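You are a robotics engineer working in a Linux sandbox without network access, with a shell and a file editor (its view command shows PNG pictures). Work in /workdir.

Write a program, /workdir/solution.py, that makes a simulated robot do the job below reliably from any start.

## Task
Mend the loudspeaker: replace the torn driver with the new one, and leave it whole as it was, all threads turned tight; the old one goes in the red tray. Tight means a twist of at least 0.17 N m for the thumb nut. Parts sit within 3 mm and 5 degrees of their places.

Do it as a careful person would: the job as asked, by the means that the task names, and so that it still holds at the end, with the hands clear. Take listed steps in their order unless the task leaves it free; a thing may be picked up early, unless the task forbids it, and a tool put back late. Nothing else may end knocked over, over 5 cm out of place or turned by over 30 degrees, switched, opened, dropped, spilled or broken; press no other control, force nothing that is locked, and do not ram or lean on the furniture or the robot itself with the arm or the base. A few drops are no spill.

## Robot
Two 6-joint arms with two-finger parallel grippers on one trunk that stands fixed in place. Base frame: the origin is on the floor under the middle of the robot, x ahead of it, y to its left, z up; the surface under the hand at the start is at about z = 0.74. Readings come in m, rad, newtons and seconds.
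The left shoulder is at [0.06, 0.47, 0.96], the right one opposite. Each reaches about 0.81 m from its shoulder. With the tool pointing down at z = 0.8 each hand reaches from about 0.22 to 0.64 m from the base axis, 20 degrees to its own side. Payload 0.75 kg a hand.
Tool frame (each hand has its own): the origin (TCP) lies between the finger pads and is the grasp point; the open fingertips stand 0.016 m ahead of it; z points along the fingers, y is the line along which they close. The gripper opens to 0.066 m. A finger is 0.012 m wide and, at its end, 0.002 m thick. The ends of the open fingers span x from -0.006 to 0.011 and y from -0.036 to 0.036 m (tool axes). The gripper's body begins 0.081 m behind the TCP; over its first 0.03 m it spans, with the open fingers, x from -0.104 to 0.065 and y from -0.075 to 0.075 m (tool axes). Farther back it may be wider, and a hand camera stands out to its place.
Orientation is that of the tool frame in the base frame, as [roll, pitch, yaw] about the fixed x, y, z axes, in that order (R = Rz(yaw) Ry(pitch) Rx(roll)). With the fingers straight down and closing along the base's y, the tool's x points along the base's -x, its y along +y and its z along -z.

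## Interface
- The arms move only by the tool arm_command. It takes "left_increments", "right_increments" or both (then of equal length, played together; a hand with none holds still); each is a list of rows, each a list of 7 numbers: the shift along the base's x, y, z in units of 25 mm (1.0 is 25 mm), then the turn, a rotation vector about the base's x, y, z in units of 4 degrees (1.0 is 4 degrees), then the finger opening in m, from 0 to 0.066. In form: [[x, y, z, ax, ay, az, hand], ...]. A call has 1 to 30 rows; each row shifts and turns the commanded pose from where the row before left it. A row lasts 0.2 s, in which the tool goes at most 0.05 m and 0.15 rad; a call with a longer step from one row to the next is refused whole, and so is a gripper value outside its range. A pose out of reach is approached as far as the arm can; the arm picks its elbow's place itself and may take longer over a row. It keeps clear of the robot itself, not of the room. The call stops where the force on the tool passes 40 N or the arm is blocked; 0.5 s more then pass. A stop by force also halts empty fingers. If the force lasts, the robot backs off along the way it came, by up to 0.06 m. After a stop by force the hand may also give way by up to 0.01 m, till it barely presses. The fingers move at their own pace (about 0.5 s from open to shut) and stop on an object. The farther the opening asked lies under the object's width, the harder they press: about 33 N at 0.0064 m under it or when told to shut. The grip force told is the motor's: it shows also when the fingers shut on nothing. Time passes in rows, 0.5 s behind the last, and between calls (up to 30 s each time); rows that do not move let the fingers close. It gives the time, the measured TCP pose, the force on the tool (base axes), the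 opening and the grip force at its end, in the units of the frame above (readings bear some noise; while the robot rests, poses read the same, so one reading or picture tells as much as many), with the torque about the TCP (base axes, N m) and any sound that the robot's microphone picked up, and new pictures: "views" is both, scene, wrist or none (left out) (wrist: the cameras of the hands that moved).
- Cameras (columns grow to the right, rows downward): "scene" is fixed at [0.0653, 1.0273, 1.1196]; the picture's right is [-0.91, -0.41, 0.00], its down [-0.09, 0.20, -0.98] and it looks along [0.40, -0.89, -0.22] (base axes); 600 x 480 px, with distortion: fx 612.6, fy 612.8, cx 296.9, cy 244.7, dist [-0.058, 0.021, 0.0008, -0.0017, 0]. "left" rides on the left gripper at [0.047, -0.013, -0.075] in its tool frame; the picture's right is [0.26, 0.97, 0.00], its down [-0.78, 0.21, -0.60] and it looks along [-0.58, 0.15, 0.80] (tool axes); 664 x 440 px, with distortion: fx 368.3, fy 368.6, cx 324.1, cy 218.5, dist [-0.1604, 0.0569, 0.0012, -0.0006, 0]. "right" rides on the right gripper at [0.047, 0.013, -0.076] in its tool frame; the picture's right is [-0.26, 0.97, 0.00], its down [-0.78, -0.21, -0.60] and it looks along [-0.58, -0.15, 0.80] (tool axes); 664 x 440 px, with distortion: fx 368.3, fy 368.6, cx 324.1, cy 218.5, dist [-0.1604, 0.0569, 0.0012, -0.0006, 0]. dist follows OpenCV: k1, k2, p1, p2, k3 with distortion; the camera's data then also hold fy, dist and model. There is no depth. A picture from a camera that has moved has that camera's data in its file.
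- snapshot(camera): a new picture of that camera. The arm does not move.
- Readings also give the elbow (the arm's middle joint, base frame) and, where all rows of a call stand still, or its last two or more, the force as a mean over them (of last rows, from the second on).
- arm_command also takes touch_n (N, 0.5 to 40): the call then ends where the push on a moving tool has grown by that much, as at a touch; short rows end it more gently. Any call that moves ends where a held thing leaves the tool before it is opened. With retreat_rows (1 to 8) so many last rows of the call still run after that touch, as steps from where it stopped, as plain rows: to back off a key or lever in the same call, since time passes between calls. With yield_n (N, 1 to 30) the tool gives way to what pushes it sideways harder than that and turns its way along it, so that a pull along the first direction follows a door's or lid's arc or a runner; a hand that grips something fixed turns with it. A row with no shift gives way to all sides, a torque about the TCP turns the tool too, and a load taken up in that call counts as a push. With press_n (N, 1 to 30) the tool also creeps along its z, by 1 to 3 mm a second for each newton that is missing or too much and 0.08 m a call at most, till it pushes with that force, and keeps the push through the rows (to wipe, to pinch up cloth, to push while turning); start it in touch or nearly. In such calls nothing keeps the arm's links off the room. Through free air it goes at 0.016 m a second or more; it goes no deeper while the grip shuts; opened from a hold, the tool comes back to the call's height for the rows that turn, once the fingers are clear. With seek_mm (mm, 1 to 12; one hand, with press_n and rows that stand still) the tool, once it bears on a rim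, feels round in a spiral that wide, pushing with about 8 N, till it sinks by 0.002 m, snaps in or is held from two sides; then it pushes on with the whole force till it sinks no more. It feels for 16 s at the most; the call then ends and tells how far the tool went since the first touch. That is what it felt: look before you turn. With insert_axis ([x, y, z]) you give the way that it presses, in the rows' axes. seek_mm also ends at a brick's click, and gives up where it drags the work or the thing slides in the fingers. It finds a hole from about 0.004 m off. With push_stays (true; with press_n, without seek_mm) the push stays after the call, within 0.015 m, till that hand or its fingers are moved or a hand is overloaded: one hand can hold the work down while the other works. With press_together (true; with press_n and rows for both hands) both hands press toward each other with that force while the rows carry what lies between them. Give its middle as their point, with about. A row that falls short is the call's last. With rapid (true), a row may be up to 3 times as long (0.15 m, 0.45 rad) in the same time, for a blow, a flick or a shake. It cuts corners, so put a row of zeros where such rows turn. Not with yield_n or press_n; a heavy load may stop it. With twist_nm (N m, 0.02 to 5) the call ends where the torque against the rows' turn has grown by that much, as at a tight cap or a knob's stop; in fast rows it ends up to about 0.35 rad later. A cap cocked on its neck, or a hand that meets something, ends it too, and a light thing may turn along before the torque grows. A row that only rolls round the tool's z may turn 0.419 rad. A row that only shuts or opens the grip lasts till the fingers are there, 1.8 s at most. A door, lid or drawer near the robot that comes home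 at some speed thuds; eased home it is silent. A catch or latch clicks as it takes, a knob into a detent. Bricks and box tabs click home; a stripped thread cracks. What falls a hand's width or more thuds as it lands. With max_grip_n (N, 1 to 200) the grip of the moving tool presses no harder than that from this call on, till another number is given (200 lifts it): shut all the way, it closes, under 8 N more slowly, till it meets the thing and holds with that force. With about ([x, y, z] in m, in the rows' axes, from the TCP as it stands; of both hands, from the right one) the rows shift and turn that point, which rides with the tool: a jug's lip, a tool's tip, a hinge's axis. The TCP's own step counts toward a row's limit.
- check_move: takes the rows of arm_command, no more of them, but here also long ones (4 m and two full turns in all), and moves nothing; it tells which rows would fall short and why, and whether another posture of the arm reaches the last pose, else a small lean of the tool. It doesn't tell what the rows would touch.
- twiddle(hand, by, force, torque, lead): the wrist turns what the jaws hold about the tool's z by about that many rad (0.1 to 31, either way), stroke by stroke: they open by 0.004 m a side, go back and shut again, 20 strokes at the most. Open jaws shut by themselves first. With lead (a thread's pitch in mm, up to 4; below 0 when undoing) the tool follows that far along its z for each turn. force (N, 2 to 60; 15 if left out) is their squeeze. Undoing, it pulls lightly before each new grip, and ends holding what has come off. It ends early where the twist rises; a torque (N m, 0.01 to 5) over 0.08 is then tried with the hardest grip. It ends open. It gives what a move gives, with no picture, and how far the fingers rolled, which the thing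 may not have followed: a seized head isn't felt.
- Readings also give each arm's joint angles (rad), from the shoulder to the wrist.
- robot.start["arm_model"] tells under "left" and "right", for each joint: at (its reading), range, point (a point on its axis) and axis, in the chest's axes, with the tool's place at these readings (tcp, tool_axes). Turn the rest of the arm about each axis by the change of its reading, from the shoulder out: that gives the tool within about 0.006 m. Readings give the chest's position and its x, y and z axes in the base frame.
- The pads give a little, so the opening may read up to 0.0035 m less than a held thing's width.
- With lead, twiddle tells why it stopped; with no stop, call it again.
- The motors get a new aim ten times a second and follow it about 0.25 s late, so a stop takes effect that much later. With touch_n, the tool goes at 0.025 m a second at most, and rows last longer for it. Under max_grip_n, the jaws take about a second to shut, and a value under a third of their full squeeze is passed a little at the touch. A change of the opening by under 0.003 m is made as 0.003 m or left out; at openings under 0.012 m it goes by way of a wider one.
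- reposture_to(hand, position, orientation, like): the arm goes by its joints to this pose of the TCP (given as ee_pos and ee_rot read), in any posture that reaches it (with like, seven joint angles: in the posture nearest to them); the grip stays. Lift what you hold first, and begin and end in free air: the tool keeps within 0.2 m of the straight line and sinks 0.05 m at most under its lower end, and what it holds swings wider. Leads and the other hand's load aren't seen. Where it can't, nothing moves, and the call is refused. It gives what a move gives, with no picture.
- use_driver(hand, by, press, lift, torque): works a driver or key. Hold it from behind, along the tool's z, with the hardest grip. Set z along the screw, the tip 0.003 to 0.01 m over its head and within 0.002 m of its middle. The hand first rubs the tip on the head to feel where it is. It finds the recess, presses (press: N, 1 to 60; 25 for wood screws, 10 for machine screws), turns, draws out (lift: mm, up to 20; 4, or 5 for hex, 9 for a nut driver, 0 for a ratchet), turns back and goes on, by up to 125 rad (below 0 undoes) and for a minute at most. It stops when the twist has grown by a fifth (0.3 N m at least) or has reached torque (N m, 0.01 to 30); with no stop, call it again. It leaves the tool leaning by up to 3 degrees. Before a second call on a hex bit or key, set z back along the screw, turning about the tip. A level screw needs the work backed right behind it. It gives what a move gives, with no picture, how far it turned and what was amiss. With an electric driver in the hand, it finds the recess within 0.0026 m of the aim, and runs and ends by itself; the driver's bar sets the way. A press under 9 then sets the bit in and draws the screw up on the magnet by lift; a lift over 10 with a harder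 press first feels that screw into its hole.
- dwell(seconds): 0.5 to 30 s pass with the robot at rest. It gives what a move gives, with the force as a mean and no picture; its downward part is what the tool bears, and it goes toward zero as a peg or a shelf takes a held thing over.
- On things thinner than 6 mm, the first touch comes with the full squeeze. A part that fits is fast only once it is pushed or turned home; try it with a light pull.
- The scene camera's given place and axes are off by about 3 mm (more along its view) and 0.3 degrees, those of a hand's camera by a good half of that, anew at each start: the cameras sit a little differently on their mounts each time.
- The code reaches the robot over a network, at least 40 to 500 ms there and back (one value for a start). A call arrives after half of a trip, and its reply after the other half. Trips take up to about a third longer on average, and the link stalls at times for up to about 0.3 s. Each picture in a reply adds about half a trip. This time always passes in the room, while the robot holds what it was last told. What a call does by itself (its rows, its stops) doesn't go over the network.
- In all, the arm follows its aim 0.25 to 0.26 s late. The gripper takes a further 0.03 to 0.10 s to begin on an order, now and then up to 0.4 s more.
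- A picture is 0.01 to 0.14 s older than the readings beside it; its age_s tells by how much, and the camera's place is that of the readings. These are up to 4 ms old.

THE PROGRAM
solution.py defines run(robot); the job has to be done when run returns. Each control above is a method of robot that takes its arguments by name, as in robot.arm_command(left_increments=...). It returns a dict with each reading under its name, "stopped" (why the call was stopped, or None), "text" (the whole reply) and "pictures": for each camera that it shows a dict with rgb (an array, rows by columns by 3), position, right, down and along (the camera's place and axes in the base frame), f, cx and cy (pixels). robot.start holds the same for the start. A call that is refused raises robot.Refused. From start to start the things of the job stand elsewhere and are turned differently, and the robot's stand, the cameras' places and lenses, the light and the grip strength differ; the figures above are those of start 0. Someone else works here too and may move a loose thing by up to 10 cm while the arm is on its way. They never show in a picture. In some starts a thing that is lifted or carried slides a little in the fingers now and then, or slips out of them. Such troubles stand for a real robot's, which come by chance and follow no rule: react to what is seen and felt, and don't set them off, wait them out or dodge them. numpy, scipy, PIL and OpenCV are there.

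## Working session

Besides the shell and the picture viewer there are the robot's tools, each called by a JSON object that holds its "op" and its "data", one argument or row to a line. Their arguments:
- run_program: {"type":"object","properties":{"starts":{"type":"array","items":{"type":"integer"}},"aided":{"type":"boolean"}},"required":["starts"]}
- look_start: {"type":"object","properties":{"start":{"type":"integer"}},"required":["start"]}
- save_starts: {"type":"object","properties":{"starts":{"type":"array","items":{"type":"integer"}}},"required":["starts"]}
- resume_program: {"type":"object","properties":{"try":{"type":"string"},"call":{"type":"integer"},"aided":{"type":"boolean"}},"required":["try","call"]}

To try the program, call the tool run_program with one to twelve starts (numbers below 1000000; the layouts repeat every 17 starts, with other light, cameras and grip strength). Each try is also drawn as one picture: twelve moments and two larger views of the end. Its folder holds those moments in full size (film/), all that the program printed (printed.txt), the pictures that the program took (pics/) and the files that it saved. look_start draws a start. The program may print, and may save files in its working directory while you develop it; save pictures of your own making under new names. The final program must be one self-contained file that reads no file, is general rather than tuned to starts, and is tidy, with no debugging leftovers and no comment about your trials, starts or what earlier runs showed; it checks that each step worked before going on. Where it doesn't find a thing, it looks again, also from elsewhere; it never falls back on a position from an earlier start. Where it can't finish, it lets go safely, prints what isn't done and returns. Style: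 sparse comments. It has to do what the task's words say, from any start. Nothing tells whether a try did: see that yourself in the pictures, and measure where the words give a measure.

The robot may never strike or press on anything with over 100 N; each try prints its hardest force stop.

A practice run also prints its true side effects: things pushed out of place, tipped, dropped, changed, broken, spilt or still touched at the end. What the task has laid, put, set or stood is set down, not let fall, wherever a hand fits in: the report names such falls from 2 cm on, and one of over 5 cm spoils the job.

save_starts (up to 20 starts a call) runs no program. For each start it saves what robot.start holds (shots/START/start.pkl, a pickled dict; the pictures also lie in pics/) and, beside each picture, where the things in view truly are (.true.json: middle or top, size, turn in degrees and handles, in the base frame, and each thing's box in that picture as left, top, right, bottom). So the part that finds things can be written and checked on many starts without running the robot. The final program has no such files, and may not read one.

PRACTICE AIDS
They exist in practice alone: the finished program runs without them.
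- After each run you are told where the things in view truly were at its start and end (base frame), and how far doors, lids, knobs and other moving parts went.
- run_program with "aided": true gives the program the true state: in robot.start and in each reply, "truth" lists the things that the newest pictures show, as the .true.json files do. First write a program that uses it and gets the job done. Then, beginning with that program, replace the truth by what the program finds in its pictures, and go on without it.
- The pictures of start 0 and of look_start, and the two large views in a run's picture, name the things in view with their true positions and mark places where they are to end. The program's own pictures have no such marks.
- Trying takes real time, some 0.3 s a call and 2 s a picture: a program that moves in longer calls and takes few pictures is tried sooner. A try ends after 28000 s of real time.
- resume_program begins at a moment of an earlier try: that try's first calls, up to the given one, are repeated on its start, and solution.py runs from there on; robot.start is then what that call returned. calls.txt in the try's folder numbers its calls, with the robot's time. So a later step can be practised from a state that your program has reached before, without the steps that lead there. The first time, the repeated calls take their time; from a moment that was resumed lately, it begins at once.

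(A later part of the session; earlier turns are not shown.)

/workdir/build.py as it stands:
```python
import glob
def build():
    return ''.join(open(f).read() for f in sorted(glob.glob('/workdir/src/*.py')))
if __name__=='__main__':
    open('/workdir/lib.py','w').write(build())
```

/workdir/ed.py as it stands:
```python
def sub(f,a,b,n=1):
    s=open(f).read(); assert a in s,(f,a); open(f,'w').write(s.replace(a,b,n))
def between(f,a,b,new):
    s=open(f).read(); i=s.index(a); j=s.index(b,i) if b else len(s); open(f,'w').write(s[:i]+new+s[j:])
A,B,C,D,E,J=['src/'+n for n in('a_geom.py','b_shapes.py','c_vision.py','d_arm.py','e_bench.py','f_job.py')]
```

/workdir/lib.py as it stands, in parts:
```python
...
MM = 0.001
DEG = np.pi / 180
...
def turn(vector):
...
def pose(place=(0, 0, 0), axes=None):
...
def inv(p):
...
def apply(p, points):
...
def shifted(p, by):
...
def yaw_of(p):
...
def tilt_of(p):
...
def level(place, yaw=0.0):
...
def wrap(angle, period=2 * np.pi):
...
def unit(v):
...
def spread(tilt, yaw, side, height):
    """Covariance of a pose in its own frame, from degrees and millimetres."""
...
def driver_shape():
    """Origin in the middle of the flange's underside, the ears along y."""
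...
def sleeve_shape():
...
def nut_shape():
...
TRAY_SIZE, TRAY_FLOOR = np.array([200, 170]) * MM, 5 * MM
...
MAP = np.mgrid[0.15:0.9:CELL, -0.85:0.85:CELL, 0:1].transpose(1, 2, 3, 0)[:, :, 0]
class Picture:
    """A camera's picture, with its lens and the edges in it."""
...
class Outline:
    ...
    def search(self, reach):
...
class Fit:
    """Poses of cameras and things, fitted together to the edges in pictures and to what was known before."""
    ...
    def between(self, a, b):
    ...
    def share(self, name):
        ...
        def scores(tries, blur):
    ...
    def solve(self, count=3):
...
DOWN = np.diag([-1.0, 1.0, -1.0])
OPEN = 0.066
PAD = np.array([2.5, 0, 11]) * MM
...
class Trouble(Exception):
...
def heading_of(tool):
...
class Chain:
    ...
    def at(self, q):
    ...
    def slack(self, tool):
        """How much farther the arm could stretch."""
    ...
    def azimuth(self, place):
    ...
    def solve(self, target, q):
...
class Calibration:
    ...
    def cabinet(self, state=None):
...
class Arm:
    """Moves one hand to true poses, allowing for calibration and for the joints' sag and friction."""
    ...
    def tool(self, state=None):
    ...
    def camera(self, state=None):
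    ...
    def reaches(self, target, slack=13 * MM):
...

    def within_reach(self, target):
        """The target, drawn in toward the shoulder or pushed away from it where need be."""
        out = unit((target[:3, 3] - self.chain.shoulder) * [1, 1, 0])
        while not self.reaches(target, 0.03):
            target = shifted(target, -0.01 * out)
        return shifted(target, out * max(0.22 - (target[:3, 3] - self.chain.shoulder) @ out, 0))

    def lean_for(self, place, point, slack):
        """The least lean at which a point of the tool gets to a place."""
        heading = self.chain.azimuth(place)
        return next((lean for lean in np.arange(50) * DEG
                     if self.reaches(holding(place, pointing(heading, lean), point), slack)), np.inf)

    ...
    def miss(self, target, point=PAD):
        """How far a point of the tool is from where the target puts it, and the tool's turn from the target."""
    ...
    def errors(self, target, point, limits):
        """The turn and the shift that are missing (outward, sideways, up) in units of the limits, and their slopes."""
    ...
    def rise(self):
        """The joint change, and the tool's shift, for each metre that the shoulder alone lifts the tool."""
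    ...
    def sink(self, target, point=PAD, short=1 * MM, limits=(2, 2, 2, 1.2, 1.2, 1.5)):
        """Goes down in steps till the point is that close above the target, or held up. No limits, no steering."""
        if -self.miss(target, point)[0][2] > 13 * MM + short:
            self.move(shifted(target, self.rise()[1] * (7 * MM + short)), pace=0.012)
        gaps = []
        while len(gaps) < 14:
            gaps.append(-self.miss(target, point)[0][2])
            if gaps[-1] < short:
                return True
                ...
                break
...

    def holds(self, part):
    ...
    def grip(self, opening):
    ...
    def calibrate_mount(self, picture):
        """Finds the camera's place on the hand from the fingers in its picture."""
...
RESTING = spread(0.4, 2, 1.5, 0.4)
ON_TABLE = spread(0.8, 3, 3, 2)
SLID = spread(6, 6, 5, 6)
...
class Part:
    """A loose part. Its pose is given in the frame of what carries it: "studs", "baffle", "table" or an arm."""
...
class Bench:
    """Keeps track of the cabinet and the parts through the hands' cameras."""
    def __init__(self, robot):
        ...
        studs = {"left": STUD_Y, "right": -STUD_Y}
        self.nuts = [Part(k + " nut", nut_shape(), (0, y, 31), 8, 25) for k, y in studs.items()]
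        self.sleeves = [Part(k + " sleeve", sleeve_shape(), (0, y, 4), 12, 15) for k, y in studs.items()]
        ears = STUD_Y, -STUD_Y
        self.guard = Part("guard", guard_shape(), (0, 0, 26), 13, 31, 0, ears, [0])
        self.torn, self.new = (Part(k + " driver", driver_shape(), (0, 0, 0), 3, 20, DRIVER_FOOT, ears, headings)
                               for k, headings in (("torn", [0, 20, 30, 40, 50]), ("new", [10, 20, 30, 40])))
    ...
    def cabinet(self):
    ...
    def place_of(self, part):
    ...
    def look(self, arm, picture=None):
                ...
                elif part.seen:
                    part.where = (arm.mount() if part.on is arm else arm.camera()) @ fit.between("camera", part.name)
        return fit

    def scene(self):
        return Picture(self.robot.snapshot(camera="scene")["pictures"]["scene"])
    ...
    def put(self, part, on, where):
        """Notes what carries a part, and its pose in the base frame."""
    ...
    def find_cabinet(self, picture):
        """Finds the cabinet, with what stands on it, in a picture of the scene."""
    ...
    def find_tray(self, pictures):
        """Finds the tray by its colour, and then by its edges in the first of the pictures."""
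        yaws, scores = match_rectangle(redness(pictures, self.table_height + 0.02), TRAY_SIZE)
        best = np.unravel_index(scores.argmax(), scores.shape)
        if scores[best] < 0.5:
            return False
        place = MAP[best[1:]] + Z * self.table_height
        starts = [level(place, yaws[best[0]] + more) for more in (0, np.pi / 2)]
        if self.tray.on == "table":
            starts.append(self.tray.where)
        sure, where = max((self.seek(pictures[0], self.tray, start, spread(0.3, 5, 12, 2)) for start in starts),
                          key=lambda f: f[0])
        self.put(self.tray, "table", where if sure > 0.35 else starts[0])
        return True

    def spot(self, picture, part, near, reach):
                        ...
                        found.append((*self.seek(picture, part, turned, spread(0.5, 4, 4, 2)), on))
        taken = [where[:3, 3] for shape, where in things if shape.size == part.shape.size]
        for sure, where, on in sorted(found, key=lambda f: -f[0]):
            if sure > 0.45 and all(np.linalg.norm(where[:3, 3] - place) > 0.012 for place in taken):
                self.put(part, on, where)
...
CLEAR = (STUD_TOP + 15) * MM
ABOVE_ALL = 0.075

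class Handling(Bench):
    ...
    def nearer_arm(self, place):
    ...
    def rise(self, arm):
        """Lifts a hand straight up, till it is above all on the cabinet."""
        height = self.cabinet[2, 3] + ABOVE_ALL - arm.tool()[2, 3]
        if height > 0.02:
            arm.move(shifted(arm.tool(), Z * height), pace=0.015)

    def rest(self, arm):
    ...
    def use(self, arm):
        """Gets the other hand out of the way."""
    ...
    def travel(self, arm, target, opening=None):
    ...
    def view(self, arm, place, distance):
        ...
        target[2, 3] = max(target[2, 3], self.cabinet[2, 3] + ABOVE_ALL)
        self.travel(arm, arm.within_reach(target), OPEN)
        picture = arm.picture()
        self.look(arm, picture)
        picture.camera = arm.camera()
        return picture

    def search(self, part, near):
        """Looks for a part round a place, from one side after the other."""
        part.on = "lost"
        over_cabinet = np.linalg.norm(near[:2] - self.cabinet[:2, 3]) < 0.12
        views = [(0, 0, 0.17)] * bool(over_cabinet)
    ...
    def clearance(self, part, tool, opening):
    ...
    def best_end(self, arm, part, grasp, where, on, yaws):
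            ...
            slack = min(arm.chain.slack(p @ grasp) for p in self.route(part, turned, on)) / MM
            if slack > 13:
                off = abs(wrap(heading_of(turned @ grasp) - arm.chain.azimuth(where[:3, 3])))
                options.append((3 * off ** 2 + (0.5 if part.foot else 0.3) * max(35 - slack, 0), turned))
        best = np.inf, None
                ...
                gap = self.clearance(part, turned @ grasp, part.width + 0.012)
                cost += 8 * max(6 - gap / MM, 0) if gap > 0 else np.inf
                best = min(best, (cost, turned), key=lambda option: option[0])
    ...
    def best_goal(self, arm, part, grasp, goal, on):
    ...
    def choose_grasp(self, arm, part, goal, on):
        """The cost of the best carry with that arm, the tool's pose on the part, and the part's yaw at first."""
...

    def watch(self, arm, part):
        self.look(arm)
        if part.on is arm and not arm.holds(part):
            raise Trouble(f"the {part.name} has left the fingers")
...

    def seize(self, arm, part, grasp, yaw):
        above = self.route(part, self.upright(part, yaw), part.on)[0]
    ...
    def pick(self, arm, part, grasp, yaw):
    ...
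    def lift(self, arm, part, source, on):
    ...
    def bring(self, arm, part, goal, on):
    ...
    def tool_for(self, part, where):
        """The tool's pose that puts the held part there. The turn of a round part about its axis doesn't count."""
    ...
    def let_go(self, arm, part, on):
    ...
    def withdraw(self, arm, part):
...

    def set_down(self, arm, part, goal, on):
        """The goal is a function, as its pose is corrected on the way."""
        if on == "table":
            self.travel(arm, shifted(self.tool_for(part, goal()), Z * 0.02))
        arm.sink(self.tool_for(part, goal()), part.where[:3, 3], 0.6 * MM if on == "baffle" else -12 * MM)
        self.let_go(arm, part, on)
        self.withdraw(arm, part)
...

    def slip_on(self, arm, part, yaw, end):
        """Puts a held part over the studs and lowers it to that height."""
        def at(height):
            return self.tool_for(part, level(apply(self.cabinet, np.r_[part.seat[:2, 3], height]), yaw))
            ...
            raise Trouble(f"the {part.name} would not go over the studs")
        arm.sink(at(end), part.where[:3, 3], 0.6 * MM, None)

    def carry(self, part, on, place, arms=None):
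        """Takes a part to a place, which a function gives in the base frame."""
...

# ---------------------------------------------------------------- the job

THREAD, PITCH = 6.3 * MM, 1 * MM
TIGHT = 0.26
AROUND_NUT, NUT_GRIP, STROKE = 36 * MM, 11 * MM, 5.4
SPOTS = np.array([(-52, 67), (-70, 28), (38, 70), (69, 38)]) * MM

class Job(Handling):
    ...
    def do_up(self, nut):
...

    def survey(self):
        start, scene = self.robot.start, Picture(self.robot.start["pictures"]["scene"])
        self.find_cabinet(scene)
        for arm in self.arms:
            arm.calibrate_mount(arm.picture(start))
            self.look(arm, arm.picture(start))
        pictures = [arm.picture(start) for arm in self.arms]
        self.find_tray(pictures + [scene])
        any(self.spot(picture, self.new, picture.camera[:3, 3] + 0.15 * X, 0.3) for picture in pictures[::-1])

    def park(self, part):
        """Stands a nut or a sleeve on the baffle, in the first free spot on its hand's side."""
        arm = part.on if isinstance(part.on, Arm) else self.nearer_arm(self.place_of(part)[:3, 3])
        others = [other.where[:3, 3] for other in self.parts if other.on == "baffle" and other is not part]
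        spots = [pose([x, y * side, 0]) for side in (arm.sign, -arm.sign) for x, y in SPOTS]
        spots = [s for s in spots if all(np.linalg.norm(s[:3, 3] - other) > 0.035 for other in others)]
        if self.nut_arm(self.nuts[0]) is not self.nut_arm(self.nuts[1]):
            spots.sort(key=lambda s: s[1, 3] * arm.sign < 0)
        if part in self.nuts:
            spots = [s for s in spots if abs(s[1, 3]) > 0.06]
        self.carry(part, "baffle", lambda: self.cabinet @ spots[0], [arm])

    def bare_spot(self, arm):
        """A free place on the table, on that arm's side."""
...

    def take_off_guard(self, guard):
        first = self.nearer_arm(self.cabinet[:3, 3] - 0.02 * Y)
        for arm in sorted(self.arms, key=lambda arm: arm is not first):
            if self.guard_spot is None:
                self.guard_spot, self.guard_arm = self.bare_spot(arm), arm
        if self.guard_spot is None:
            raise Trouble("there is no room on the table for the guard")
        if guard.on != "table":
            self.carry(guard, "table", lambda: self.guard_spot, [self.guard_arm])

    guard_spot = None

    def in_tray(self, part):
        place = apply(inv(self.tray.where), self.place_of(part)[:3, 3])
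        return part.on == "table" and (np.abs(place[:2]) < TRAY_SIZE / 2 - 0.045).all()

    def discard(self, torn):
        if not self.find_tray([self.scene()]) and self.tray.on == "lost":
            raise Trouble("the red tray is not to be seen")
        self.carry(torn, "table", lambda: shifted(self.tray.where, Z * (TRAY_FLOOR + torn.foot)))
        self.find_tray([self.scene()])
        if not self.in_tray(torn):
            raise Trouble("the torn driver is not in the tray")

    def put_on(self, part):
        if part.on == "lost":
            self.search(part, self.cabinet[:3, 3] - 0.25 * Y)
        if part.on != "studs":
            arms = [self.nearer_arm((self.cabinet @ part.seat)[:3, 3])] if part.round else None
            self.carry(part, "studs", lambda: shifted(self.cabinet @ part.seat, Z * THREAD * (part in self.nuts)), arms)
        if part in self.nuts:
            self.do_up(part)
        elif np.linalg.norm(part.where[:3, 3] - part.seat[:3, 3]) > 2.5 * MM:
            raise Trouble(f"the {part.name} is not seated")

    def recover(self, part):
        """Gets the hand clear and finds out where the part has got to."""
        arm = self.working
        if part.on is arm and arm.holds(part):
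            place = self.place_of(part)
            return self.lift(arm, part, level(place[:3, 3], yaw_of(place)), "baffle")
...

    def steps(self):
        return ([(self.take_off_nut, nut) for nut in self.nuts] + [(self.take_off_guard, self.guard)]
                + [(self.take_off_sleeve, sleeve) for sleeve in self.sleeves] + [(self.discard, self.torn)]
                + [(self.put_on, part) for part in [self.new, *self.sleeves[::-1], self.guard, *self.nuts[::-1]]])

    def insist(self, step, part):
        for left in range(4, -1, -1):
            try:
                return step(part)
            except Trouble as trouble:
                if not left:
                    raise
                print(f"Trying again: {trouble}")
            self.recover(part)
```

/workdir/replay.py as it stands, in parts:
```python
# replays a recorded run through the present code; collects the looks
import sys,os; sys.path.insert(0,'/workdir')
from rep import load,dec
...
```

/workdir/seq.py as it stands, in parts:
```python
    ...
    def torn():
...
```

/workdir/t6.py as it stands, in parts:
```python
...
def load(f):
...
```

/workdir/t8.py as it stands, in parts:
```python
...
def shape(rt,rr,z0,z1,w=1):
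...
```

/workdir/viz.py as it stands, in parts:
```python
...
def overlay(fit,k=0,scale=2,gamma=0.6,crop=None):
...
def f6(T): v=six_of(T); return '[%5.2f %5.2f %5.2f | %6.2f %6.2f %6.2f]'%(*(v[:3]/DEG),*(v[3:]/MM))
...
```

```bash
cd /workdir; cat > v/e6.py <<'EOF'
import sys; sys.path.insert(0,'/workdir')
from ed import *
between(D,'    def within_reach(self','    def lean_for(self','''    def within_reach(self, target, slack):
        """The target, drawn in toward the shoulder or pushed away from it where need be."""
        out = unit((target[:3, 3] - self.chain.shoulder) * [1, 1, 0])
        target = shifted(target, out * max(0.22 - (target[:3, 3] - self.chain.shoulder) @ out, 0))
        for _ in range(200):
            target = target if self.reaches(target, slack) else shifted(target, -2 * MM * out)
        return target

''')
sub(D,'''        if -self.miss(target, point)[0][2] > 13 * MM + short:
            self.move(shifted(target, self.rise()[1] * (7 * MM + short)), pace=0.012)''','''        if -self.miss(target, point)[0][2] > 13 * MM + max(short, 0):
            self.move(shifted(target, self.rise()[1] * (7 * MM + max(short, 0))), pace=0.012)''')
sub(J,'ABOVE_ALL = 0.075','ABOVE_ALL = 0.08')
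sub(J,'''        if height > 0.02:
            arm.move(shifted(arm.tool(), Z * height), pace=0.015)''','''        if height > 0.008:
            arm.move(arm.within_reach(shifted(arm.tool(), Z * height), 13 * MM), pace=0.015)''')
sub(J,'arm.within_reach(target), OPEN','arm.within_reach(target, 0.03), OPEN')
sub(J,'''        part.on = "lost"
        over_cabinet''','''        self.put(part, "lost", self.place_of(part))
        near = part.where[:3, 3]
        over_cabinet''')
sub(J,'def search(self, part, near):','def search(self, part):')
sub(J,'"""Looks for a part round a place,','"""Looks for a part round its last place,')
sub(J,'''            if slack > 13:
                off = abs(wrap(heading_of(turned @ grasp) - arm.chain.azimuth(where[:3, 3])))
                options.append((3 * off ** 2 + (0.5 if part.foot else 0.3) * max(35 - slack, 0), turned))''','''            if slack > 7:
                off = abs(wrap(heading_of(turned @ grasp) - arm.chain.azimuth(where[:3, 3])))
                strain = (0.5 if part.foot else 0.3) * max(35 - slack, 0) + 5 * max(15 - slack, 0)
                options.append((3 * off ** 2 + strain, turned))''')
sub(J,'if gap > 0 else np.inf','if gap > -MM else np.inf')
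between(J,'        if part.on is arm and not arm.holds','    def seize(','''        if part.on is not arm:
            if not part.seen:
                raise Trouble(f"the {part.name} is not where it should be")
        elif not arm.holds(part):
            raise Trouble(f"the {part.name} has left the fingers")
        elif part.share < 0.5:
            sure, where = self.seek(picture, part, self.place_of(part), SLID)
            if sure > max(part.share + 0.1, 0.4):
                self.put(part, arm, where)

''')
sub(J,'''    def watch(self, arm, part):
        self.look(arm)
''','''    def watch(self, arm, part):
        picture = self.look(arm)
''')
sub(J,'''        picture = arm.picture()
        self.look(arm, picture)
        picture.camera = arm.camera()
        return picture
''','''        return self.look(arm)
''')
sub(E,'''fit.between("camera", part.name)
        return fit
''','''fit.between("camera", part.name)
        picture.camera = arm.camera()
        return picture
''')
sub(E,'ON_TABLE = spread(0.8, 3, 3, 2)','ON_TABLE = spread(0.8, 3, 4.5, 2.5)')
sub(J,'''        arm.sink(self.tool_for(part, goal()), part.where[:3, 3], 0.6 * MM if on == "baffle" else -12 * MM)
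''','''        short = 0.6 * MM if on == "baffle" else -12 * MM
        if arm.sink(self.tool_for(part, goal()), part.where[:3, 3], short) and on == "table":
            raise Trouble(f"there is nothing under the {part.name}")
''')
between(J,'    def carry(self','\n\n# ---------------------------------------------------------------- the job','''    def fetch(self, part, on, place, arms=None):
        """Brings a part above a place, which a function gives in the base frame. Gives its yaw there."""
        if not isinstance(part.on, Arm):
            nearer = self.nearer_arm((self.place_of(part) + place())[:3, 3] / 2)
            options = [(*self.choose_grasp(arm, part, place(), on), arm) for arm in arms or self.arms]
            cost, grasp, yaw, arm = min(options, key=lambda option: option[0] + 3 * (option[3] is not nearer))
            if cost == np.inf:
                raise Trouble(f"the {part.name} is out of reach")
            self.use(arm)
            self.pick(arm, part, grasp, yaw)
        goal = self.best_goal(part.on, part, self.tool_for(part, np.eye(4)), place(), on)[1]
        if goal is None:
            raise Trouble(f"the {part.name} cannot be brought to its place")
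        self.bring(part.on, part, goal, on)
        return yaw_of(goal)
''')
sub(J,'''    def set_down(self, arm, part, goal, on):
        """The goal is a function, as its pose is corrected on the way."""
        if on == "table":
            self.travel(arm, shifted(self.tool_for(part, goal()), Z * 0.02))''','''    def set_down(self, part, on, place, yaw):
        arm, goal = part.on, level(place[:3, 3], yaw)
        if on == "table":
            self.travel(arm, shifted(self.tool_for(part, goal), Z * 0.02))''')
sub(J,'self.tool_for(part, goal()), part.where','self.tool_for(part, goal), part.where')
sub(J,'''    def slip_on(self, arm, part, yaw, end):
        """Puts a held part over the studs and lowers it to that height."""
''','''    def slip_on(self, part, yaw, end):
        """Puts a held part over the studs, lowers it to that height and lets go."""
        arm = part.on

''')
sub(J,'''        arm.sink(at(end), part.where[:3, 3], 0.6 * MM, None)
''','''        arm.sink(at(end), part.where[:3, 3], 0.6 * MM, None)
        self.let_go(arm, part, "studs")
''')
between(J,'    def survey(self','    def bare_spot(','''    def survey(self):
        start = self.robot.start
        scene = Picture(start["pictures"]["scene"])
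        self.find_cabinet(scene)
        for arm in self.arms:
            arm.calibrate_mount(arm.picture(start))
        pictures = [self.look(arm, arm.picture(start)) for arm in self.arms]
        self.find_tray(pictures + [scene])
        if not any(self.spot(p, self.new, p.camera[:3, 3] + 0.15 * X, 0.3) for p in pictures[::-1]):
            self.put(self.new, "lost", self.cabinet)

    def park(self, part):
        """Stands a nut or a sleeve on the baffle, in the first free spot on its hand's side."""
        arm = part.on if isinstance(part.on, Arm) else self.nearer_arm(self.place_of(part)[:3, 3])
        others = [other.where[:3, 3] for other in self.parts if other.on == "baffle"]
        spots = [np.array([x, y * side, 0]) for side in (arm.sign, -arm.sign) for x, y in SPOTS]
        spot = pose(next(s for s in spots if all(np.linalg.norm(s - other) > 0.035 for other in others)))
        yaw = self.fetch(part, "baffle", lambda: self.cabinet @ spot, [arm])
        self.set_down(part, "baffle", self.cabinet @ spot, yaw)

''')
between(J,'    def take_off_guard(','    def steps(self','''    def take_off_guard(self, guard):
        first = self.nearer_arm(self.cabinet[:3, 3] - 0.02 * Y)
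        for arm in sorted(self.arms, key=lambda arm: arm is not first):
            if self.guard_spot is None:
                self.guard_spot, self.guard_arm = self.bare_spot(arm), arm
        if self.guard_spot is None:
            raise Trouble("there is no room on the table for the guard")
        if guard.on != "table":
            yaw = self.fetch(guard, "table", lambda: self.guard_spot, [self.guard_arm])
            self.set_down(guard, "table", self.guard_spot, yaw)

    guard_spot = None

    def in_tray(self, part):
        place = apply(inv(self.tray.where), self.place_of(part)[:3, 3])
        return part.on == "table" and (np.abs(place[:2]) < TRAY_SIZE / 2 - 0.045).all()

    def discard(self, torn):
        def place():
            return pose(np.r_[self.tray.where[:2, 3], self.table_height + TRAY_FLOOR + torn.foot])

        self.find_tray([self.scene()])
        if self.tray.on == "lost":
            raise Trouble("the red tray is not to be seen")
        if not self.in_tray(torn):
            yaw = self.fetch(torn, "table", place)
            if self.find_tray([self.scene()]):
                yaw = self.fetch(torn, "table", place)
            self.set_down(torn, "table", place(), yaw)
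            self.find_tray([self.scene()])
        if not self.in_tray(torn):
            raise Trouble("the torn driver is not in the tray")

    def seated(self, part):
        return part.on == "studs" and np.linalg.norm(part.where[:3, 3] - part.seat[:3, 3]) < 2.5 * MM

    def put_on(self, part):
        if part.on == "lost":
            self.search(part)
        if not self.seated(part):
            self.slip_on(part, self.fetch(part, "studs", lambda: self.cabinet @ part.seat), part.seat[2, 3])
            self.withdraw(self.working, part)
        if not self.seated(part):
            raise Trouble(f"the {part.name} is not seated")

    def screw_on(self, nut):
        if nut.on != "studs":
            start = shifted(nut.seat, Z * THREAD)
            self.slip_on(nut, self.fetch(nut, "studs", lambda: self.cabinet @ start), start[2, 3])
        self.do_up(nut)

    def recover(self, part):
        """Gets the hand clear and finds out where the part has got to."""
        arm, place = self.working, self.place_of(part)
        if part.on is arm and arm.holds(part):
            over_seat = np.linalg.norm((place - self.cabinet @ part.seat)[:2, 3]) < 0.015
            return self.lift(arm, part, level(place[:3, 3], yaw_of(place)), "studs" if over_seat else "table")
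        self.put(part, "lost", place)
        arm.laden = False
        arm.grip(part.width + 0.012)
        self.rise(arm)
        self.look(arm)
        if not self.cabinet_seen and np.linalg.norm(place[:3, 3] - self.cabinet[:3, 3]) < 0.15:
            self.rest(arm)
            self.find_cabinet(self.scene())
        self.search(part)

''')
between(J,'    def steps(self',None,'''    def steps(self):
        return ([(self.take_off_nut, nut) for nut in self.nuts] + [(self.take_off_guard, self.guard)]
                + [(self.take_off_sleeve, sleeve) for sleeve in self.sleeves] + [(self.discard, self.torn)]
                + [(self.put_on, part) for part in [self.new, *self.sleeves[::-1], self.guard]]
                + [(self.screw_on, nut) for nut in self.nuts[::-1]])

    def insist(self, step, part):
        for attempt in range(ATTEMPTS):
            try:
                if attempt:
                    self.recover(part)
                return step(part)
            except Trouble as trouble:
                if attempt == ATTEMPTS - 1:
                    raise
                print(f"Trying again, as {trouble}")
''')
sub(J,'TIGHT = 0.26\n','TIGHT = 0.26\nATTEMPTS = 4\n')
sub(E,'''        """Finds the tray by its colour, and then by its edges in the first of the pictures."""''','''        """Finds the tray by its colour, then by its edges in the first picture. Tells whether it is in a new place."""''')
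between(E,'        if scores[best] < 0.5:','        self.put(self.tray','''        if scores[best] < 0.5:
            return False
        if self.tray.on == "table":
            near = np.linalg.norm(MAP - self.tray.where[:3, 3] * [1, 1, 0], axis=2) < 0.015
            if scores[:, near].max(initial=0) > scores[best] - 0.12:
                return False
        starts = [level(MAP[best[1:]] + Z * self.table_height, yaws[best[0]] + more) for more in (0, np.pi / 2)]
        sure, where = max((self.seek(pictures[0], self.tray, start, spread(0.3, 5, 12, 2)) for start in starts),
                          key=lambda f: f[0])
''')
sub(E,'''        self.nuts = [Part(k + " nut", nut_shape(),''','''        nut, sleeve, driver = nut_shape(), sleeve_shape(), driver_shape()
        self.nuts = [Part(k + " nut", nut,''')
sub(E,'''Part(k + " sleeve", sleeve_shape(),''','''Part(k + " sleeve", sleeve,''')
sub(E,'''Part(k + " driver", driver_shape(),''','''Part(k + " driver", driver,''')
sub(E,'if shape.size == part.shape.size]','if shape is part.shape]')
sub(E,'place) > 0.012 for','place) > 0.6 * part.shape.size for')
EOF
python3 v/e6.py && python3 build.py
cat > harness.py <<'EOF'
import sys, pickle, time, os, traceback
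sys.path.insert(0,'/workdir')
import lib
from viz import *
LOG=open('log.txt','w')
def say(*a): print(*a,file=LOG,flush=True)
def both(*a): say('PRINT',*a); print(*a)
lib.print=both
class Rec:
    """records the replies; pictures go to PNG"""
    def __init__(s,robot): s.r=robot; s.start=robot.start; s.Refused=robot.Refused; s.n=0; s.wall={}; s.t0=time.time(); s.f=open('rec.pkl','wb'); s.dump('start',{},robot.start); s.truth=robot.start.get('truth',[]); s.known={}
    def dump(s,name,k,r):
        r=dict(r); r['pictures']={c:dict(p,rgb=cv2.imencode('.png',p['rgb'])[1]) for c,p in r.get('pictures',{}).items()}
        pickle.dump((name,k,r),s.f); s.f.flush()
    def __getattr__(s,name):
        def call(**k):
            t0=time.time(); r=getattr(s.r,name)(**k); s.wall[name]=s.wall.get(name,0)+time.time()-t0; s.n+=1; s.dump(name,k,r); s.last=r
            if r.get('truth'): s.truth=r['truth']
            h=k.get('hand') or next((x[:-11] for x in k if x.endswith('_increments')),None)
            if h and name!='check_move':
                opt={a:b for a,b in k.items() if not a.endswith('increments') and a not in('views','hand','position','orientation','like')}
                rows=np.array(k.get(h+'_increments',[[0]*7])); d=rows.sum(0)
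                extra=[l for l in r['text'].split('\n') if not l.startswith(('time_s','left_','right_','chest','left joints','right joints','truth'))]
                say(f"  #{s.n} t{r['time_s']:.0f} {name[:4]} {h[0]} n{len(rows)} d{(d[:3]*25).round(1)} r{np.linalg.norm(d[3:6])*4:.0f} {opt or ''} -> {(np.array(r[h+'_ee_pos'])*1000).round(1)} F{np.round(r.get(h+'_mean force',r[h+'_ft_force']),1)} T{r[h+'_ft_torque']} w{r[h+'_gripper_width']*1000:.1f} g{r[h+'_grasp_force']:.0f}",*extra)
            return r
        return call
    def show(s,*names):
        for t in s.truth:
            if 'centre' in t and any(n in t['name'] for n in names): say('     TRUTH',t['name'],t['centre'],t['yaw'],t['tilt'])
def hook(rec):
    os.makedirs('ov',exist_ok=True); old=lib.Bench.look; solve=lib.Fit.solve; last=[None]
    def keep(self,*a): last[0]=self; return solve(self,*a)
    lib.Fit.solve=keep
    def look(self,arm,*a,**k):
        c0=inv(arm.camera())@self.cabinet; t=time.time()
        p=old(self,arm,*a,**k); f=last[0]
        cv2.imwrite(f'ov/{rec.n:04d}.jpg',overlay(f,scale=1.5))
        say(f'  look #{rec.n} {arm.side[0]} {time.time()-t:.1f}s cab {f.share("cabinet"):.2f}/{f.support["cabinet"][1]:.0f} jump',f6(inv(c0)@inv(arm.camera())@self.cabinet),' '.join(f'{p.name[0]}{p.name.split()[-1][0]}:{p.share:.2f}/{p.sought:.0f}' for p in self.parts if p.sought>0),*[f'\n      held {p.name} '+f6(p.where@pose(axes=DOWN))+' in cab '+f6(inv(self.cabinet)@self.place_of(p)) for p in self.parts if p.on is arm])
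        return p
    lib.Bench.look=look
    oldk=lib.Bench.seek
    def seek(self,picture,part,where,doubt):
        r=oldk(self,picture,part,where,doubt); say(f'    seek #{rec.n}',part.name,'%.2f'%r[0],f6(r[1]),'moved',f6(inv(where)@r[1])); return r
    lib.Bench.seek=seek
    oldg=lib.Job.choose_grasp
    def choose(self,arm,part,*a):
        t=time.time(); c,g,y=oldg(self,arm,part,*a)
        if g is not None:
            s=level(self.place_of(part)[:3,3],y)
            say(f'--- grasp {part.name} {arm.side} cost {c:.0f} lean {tilt_of(g@pose(axes=DOWN))/DEG:.0f} rel {heading_of(g)/DEG:.0f} heading {heading_of(s@g)/DEG:.0f} gap',round(self.clearance(part,s@g,part.width+.012)/MM,1),'slack %.0f'%(arm.chain.slack(s@g)/MM),f'{time.time()-t:.1f}s')
        return c,g,y
    lib.Job.choose_grasp=choose
    olds=lib.Arm.sink
    def sink(self,target,point=PAD,*a,**k):
        say('    sink from',(self.miss(target,point)[0]/MM).round(1)); r=olds(self,target,point,*a,**k); say('    sink',r,(self.miss(target,point)[0]/MM).round(1)); return r
    lib.Arm.sink=sink
    oldm=lib.Arm.move
    def move(self,target,*a,**k):
        q0=self.q; oldm(self,target,*a,**k); s,r=self.miss(target); A=turn(Z*self.chain.azimuth(target[:3,3]))
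        say('      miss',(s@A/MM).round(1),(r@A/DEG).round(1),'dq',((self.q-q0)*1000).round(),'lag',((self.chain.solve(self.aim,self.q)-self.q)*1000).round(),'slack %.0f'%(self.chain.slack(self.read)/MM))
    lib.Arm.move=move
    oldc=lib.Arm.correct
    def correct(self,target,point,limits):
        q0=self.q; a0=self.chain.solve(self.aim,q0); e0=self.errors(target,point,[1]*6)[0]; oldc(self,target,point,limits); e=self.errors(target,point,[1]*6)[0]; a=self.chain.solve(self.aim,q0)
        say('      corr',e0.round(1),'>',e.round(1),'cmd',((a-a0)*1000).round(),'got',((self.q-q0)*1000).round(),'lag',((a-self.q)*1000).round())
    lib.Arm.correct=correct
    oldr=lib.Job.recover
    def recover(self,part):
        try: oldr(self,part)
        finally: say('RECOVER',part.name,part.on if isinstance(part.on,str) else 'held',f6(self.place_of(part))); rec.show('cab',part.name.split()[-1])
    lib.Job.recover=recover
def checkpoint(rec,b,name):
    for o in [b]+b.arms: o.robot=None
    pickle.dump((rec.n,b),open(f'ck_{name}.pkl','wb'))
    for o in [b]+b.arms: o.robot=rec
    say(f'=== CHECKPOINT {name} at call {rec.n}, wall {time.time()-rec.t0:.0f}',{k:round(v) for k,v in rec.wall.items()})
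def resume(robot,path):
    rec=Rec(robot); hook(rec); rec.n,b=pickle.load(open('/workdir/runs/'+path,'rb'))
    for o in [b]+b.arms: o.robot=rec
    for a in b.arms:
        if a.side+'_ee_pos' in robot.start: assert np.abs(a.read[:3,3]-robot.start[a.side+'_ee_pos']).max()<.004,('wrong call; want',rec.n)
    import types; new=Job(types.SimpleNamespace(start=pickle.load(open('/workdir/shots/0/start.pkl','rb')))); b.cabinet_shape=new.cabinet_shape
    for p,q in zip(b.parts,new.parts):
        for k,v in vars(q).items():
            if k not in vars(p) or k in('shape','hold','width','foot','holes','headings'): setattr(p,k,v)
    for k,v in vars(new).items():
        if k not in vars(b): setattr(b,k,v)
    return rec,b
def begin(robot):
    rec=Rec(robot); hook(rec); b=Job(rec); b.survey(); rec.show('cab','new','tray')
    for p in b.new,b.tray: say('  found',p.name,p.on,f6(p.where))
    return rec,b
def go(rec,b,first=0,last=99):
    for i,(step,part) in list(enumerate(b.steps()))[first:last+1]:
        say('=====',i,step.__name__,part.name)
        try: b.insist(step,part)
        except Trouble as t: both('TROUBLE in',i,step.__name__,part.name,t); rec.show('nut','cab','sleeve','guard','driver'); return
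        except Exception: both('CRASH',traceback.format_exc()); return
        rec.show('cab',part.name.split()[-1],*['tray']*(part is b.torn)); checkpoint(rec,b,str(i))
    for a in b.arms: b.rest(a)
    both('DONE')
EOF
cat > solution.py <<'EOF'
import sys; sys.path.insert(0,'/workdir')
from harness import *
def run(robot): go(*begin(robot))
EOF
cp solution.py v/sol_all.py; python3 -m pyflakes lib.py 2>&1 | head; cat replay.py | head -40
```

```text
python3.13: No module named pyflakes
# replays a recorded run through the present code; collects the looks
import sys,os; sys.path.insert(0,'/workdir')
from rep import load,dec
class Replay:
    class Refused(Exception): pass
    def __init__(s,f): s.L=load(f); s.start=dec(s.L[0][2]); s.i=0
    def __getattr__(s,name):
        def call(**k):
            s.i+=1
            if s.i>=len(s.L): raise EOFError
            assert s.L[s.i][0]==name,(s.i,name,s.L[s.i][0]); return dec(s.L[s.i][2])
        return call
```

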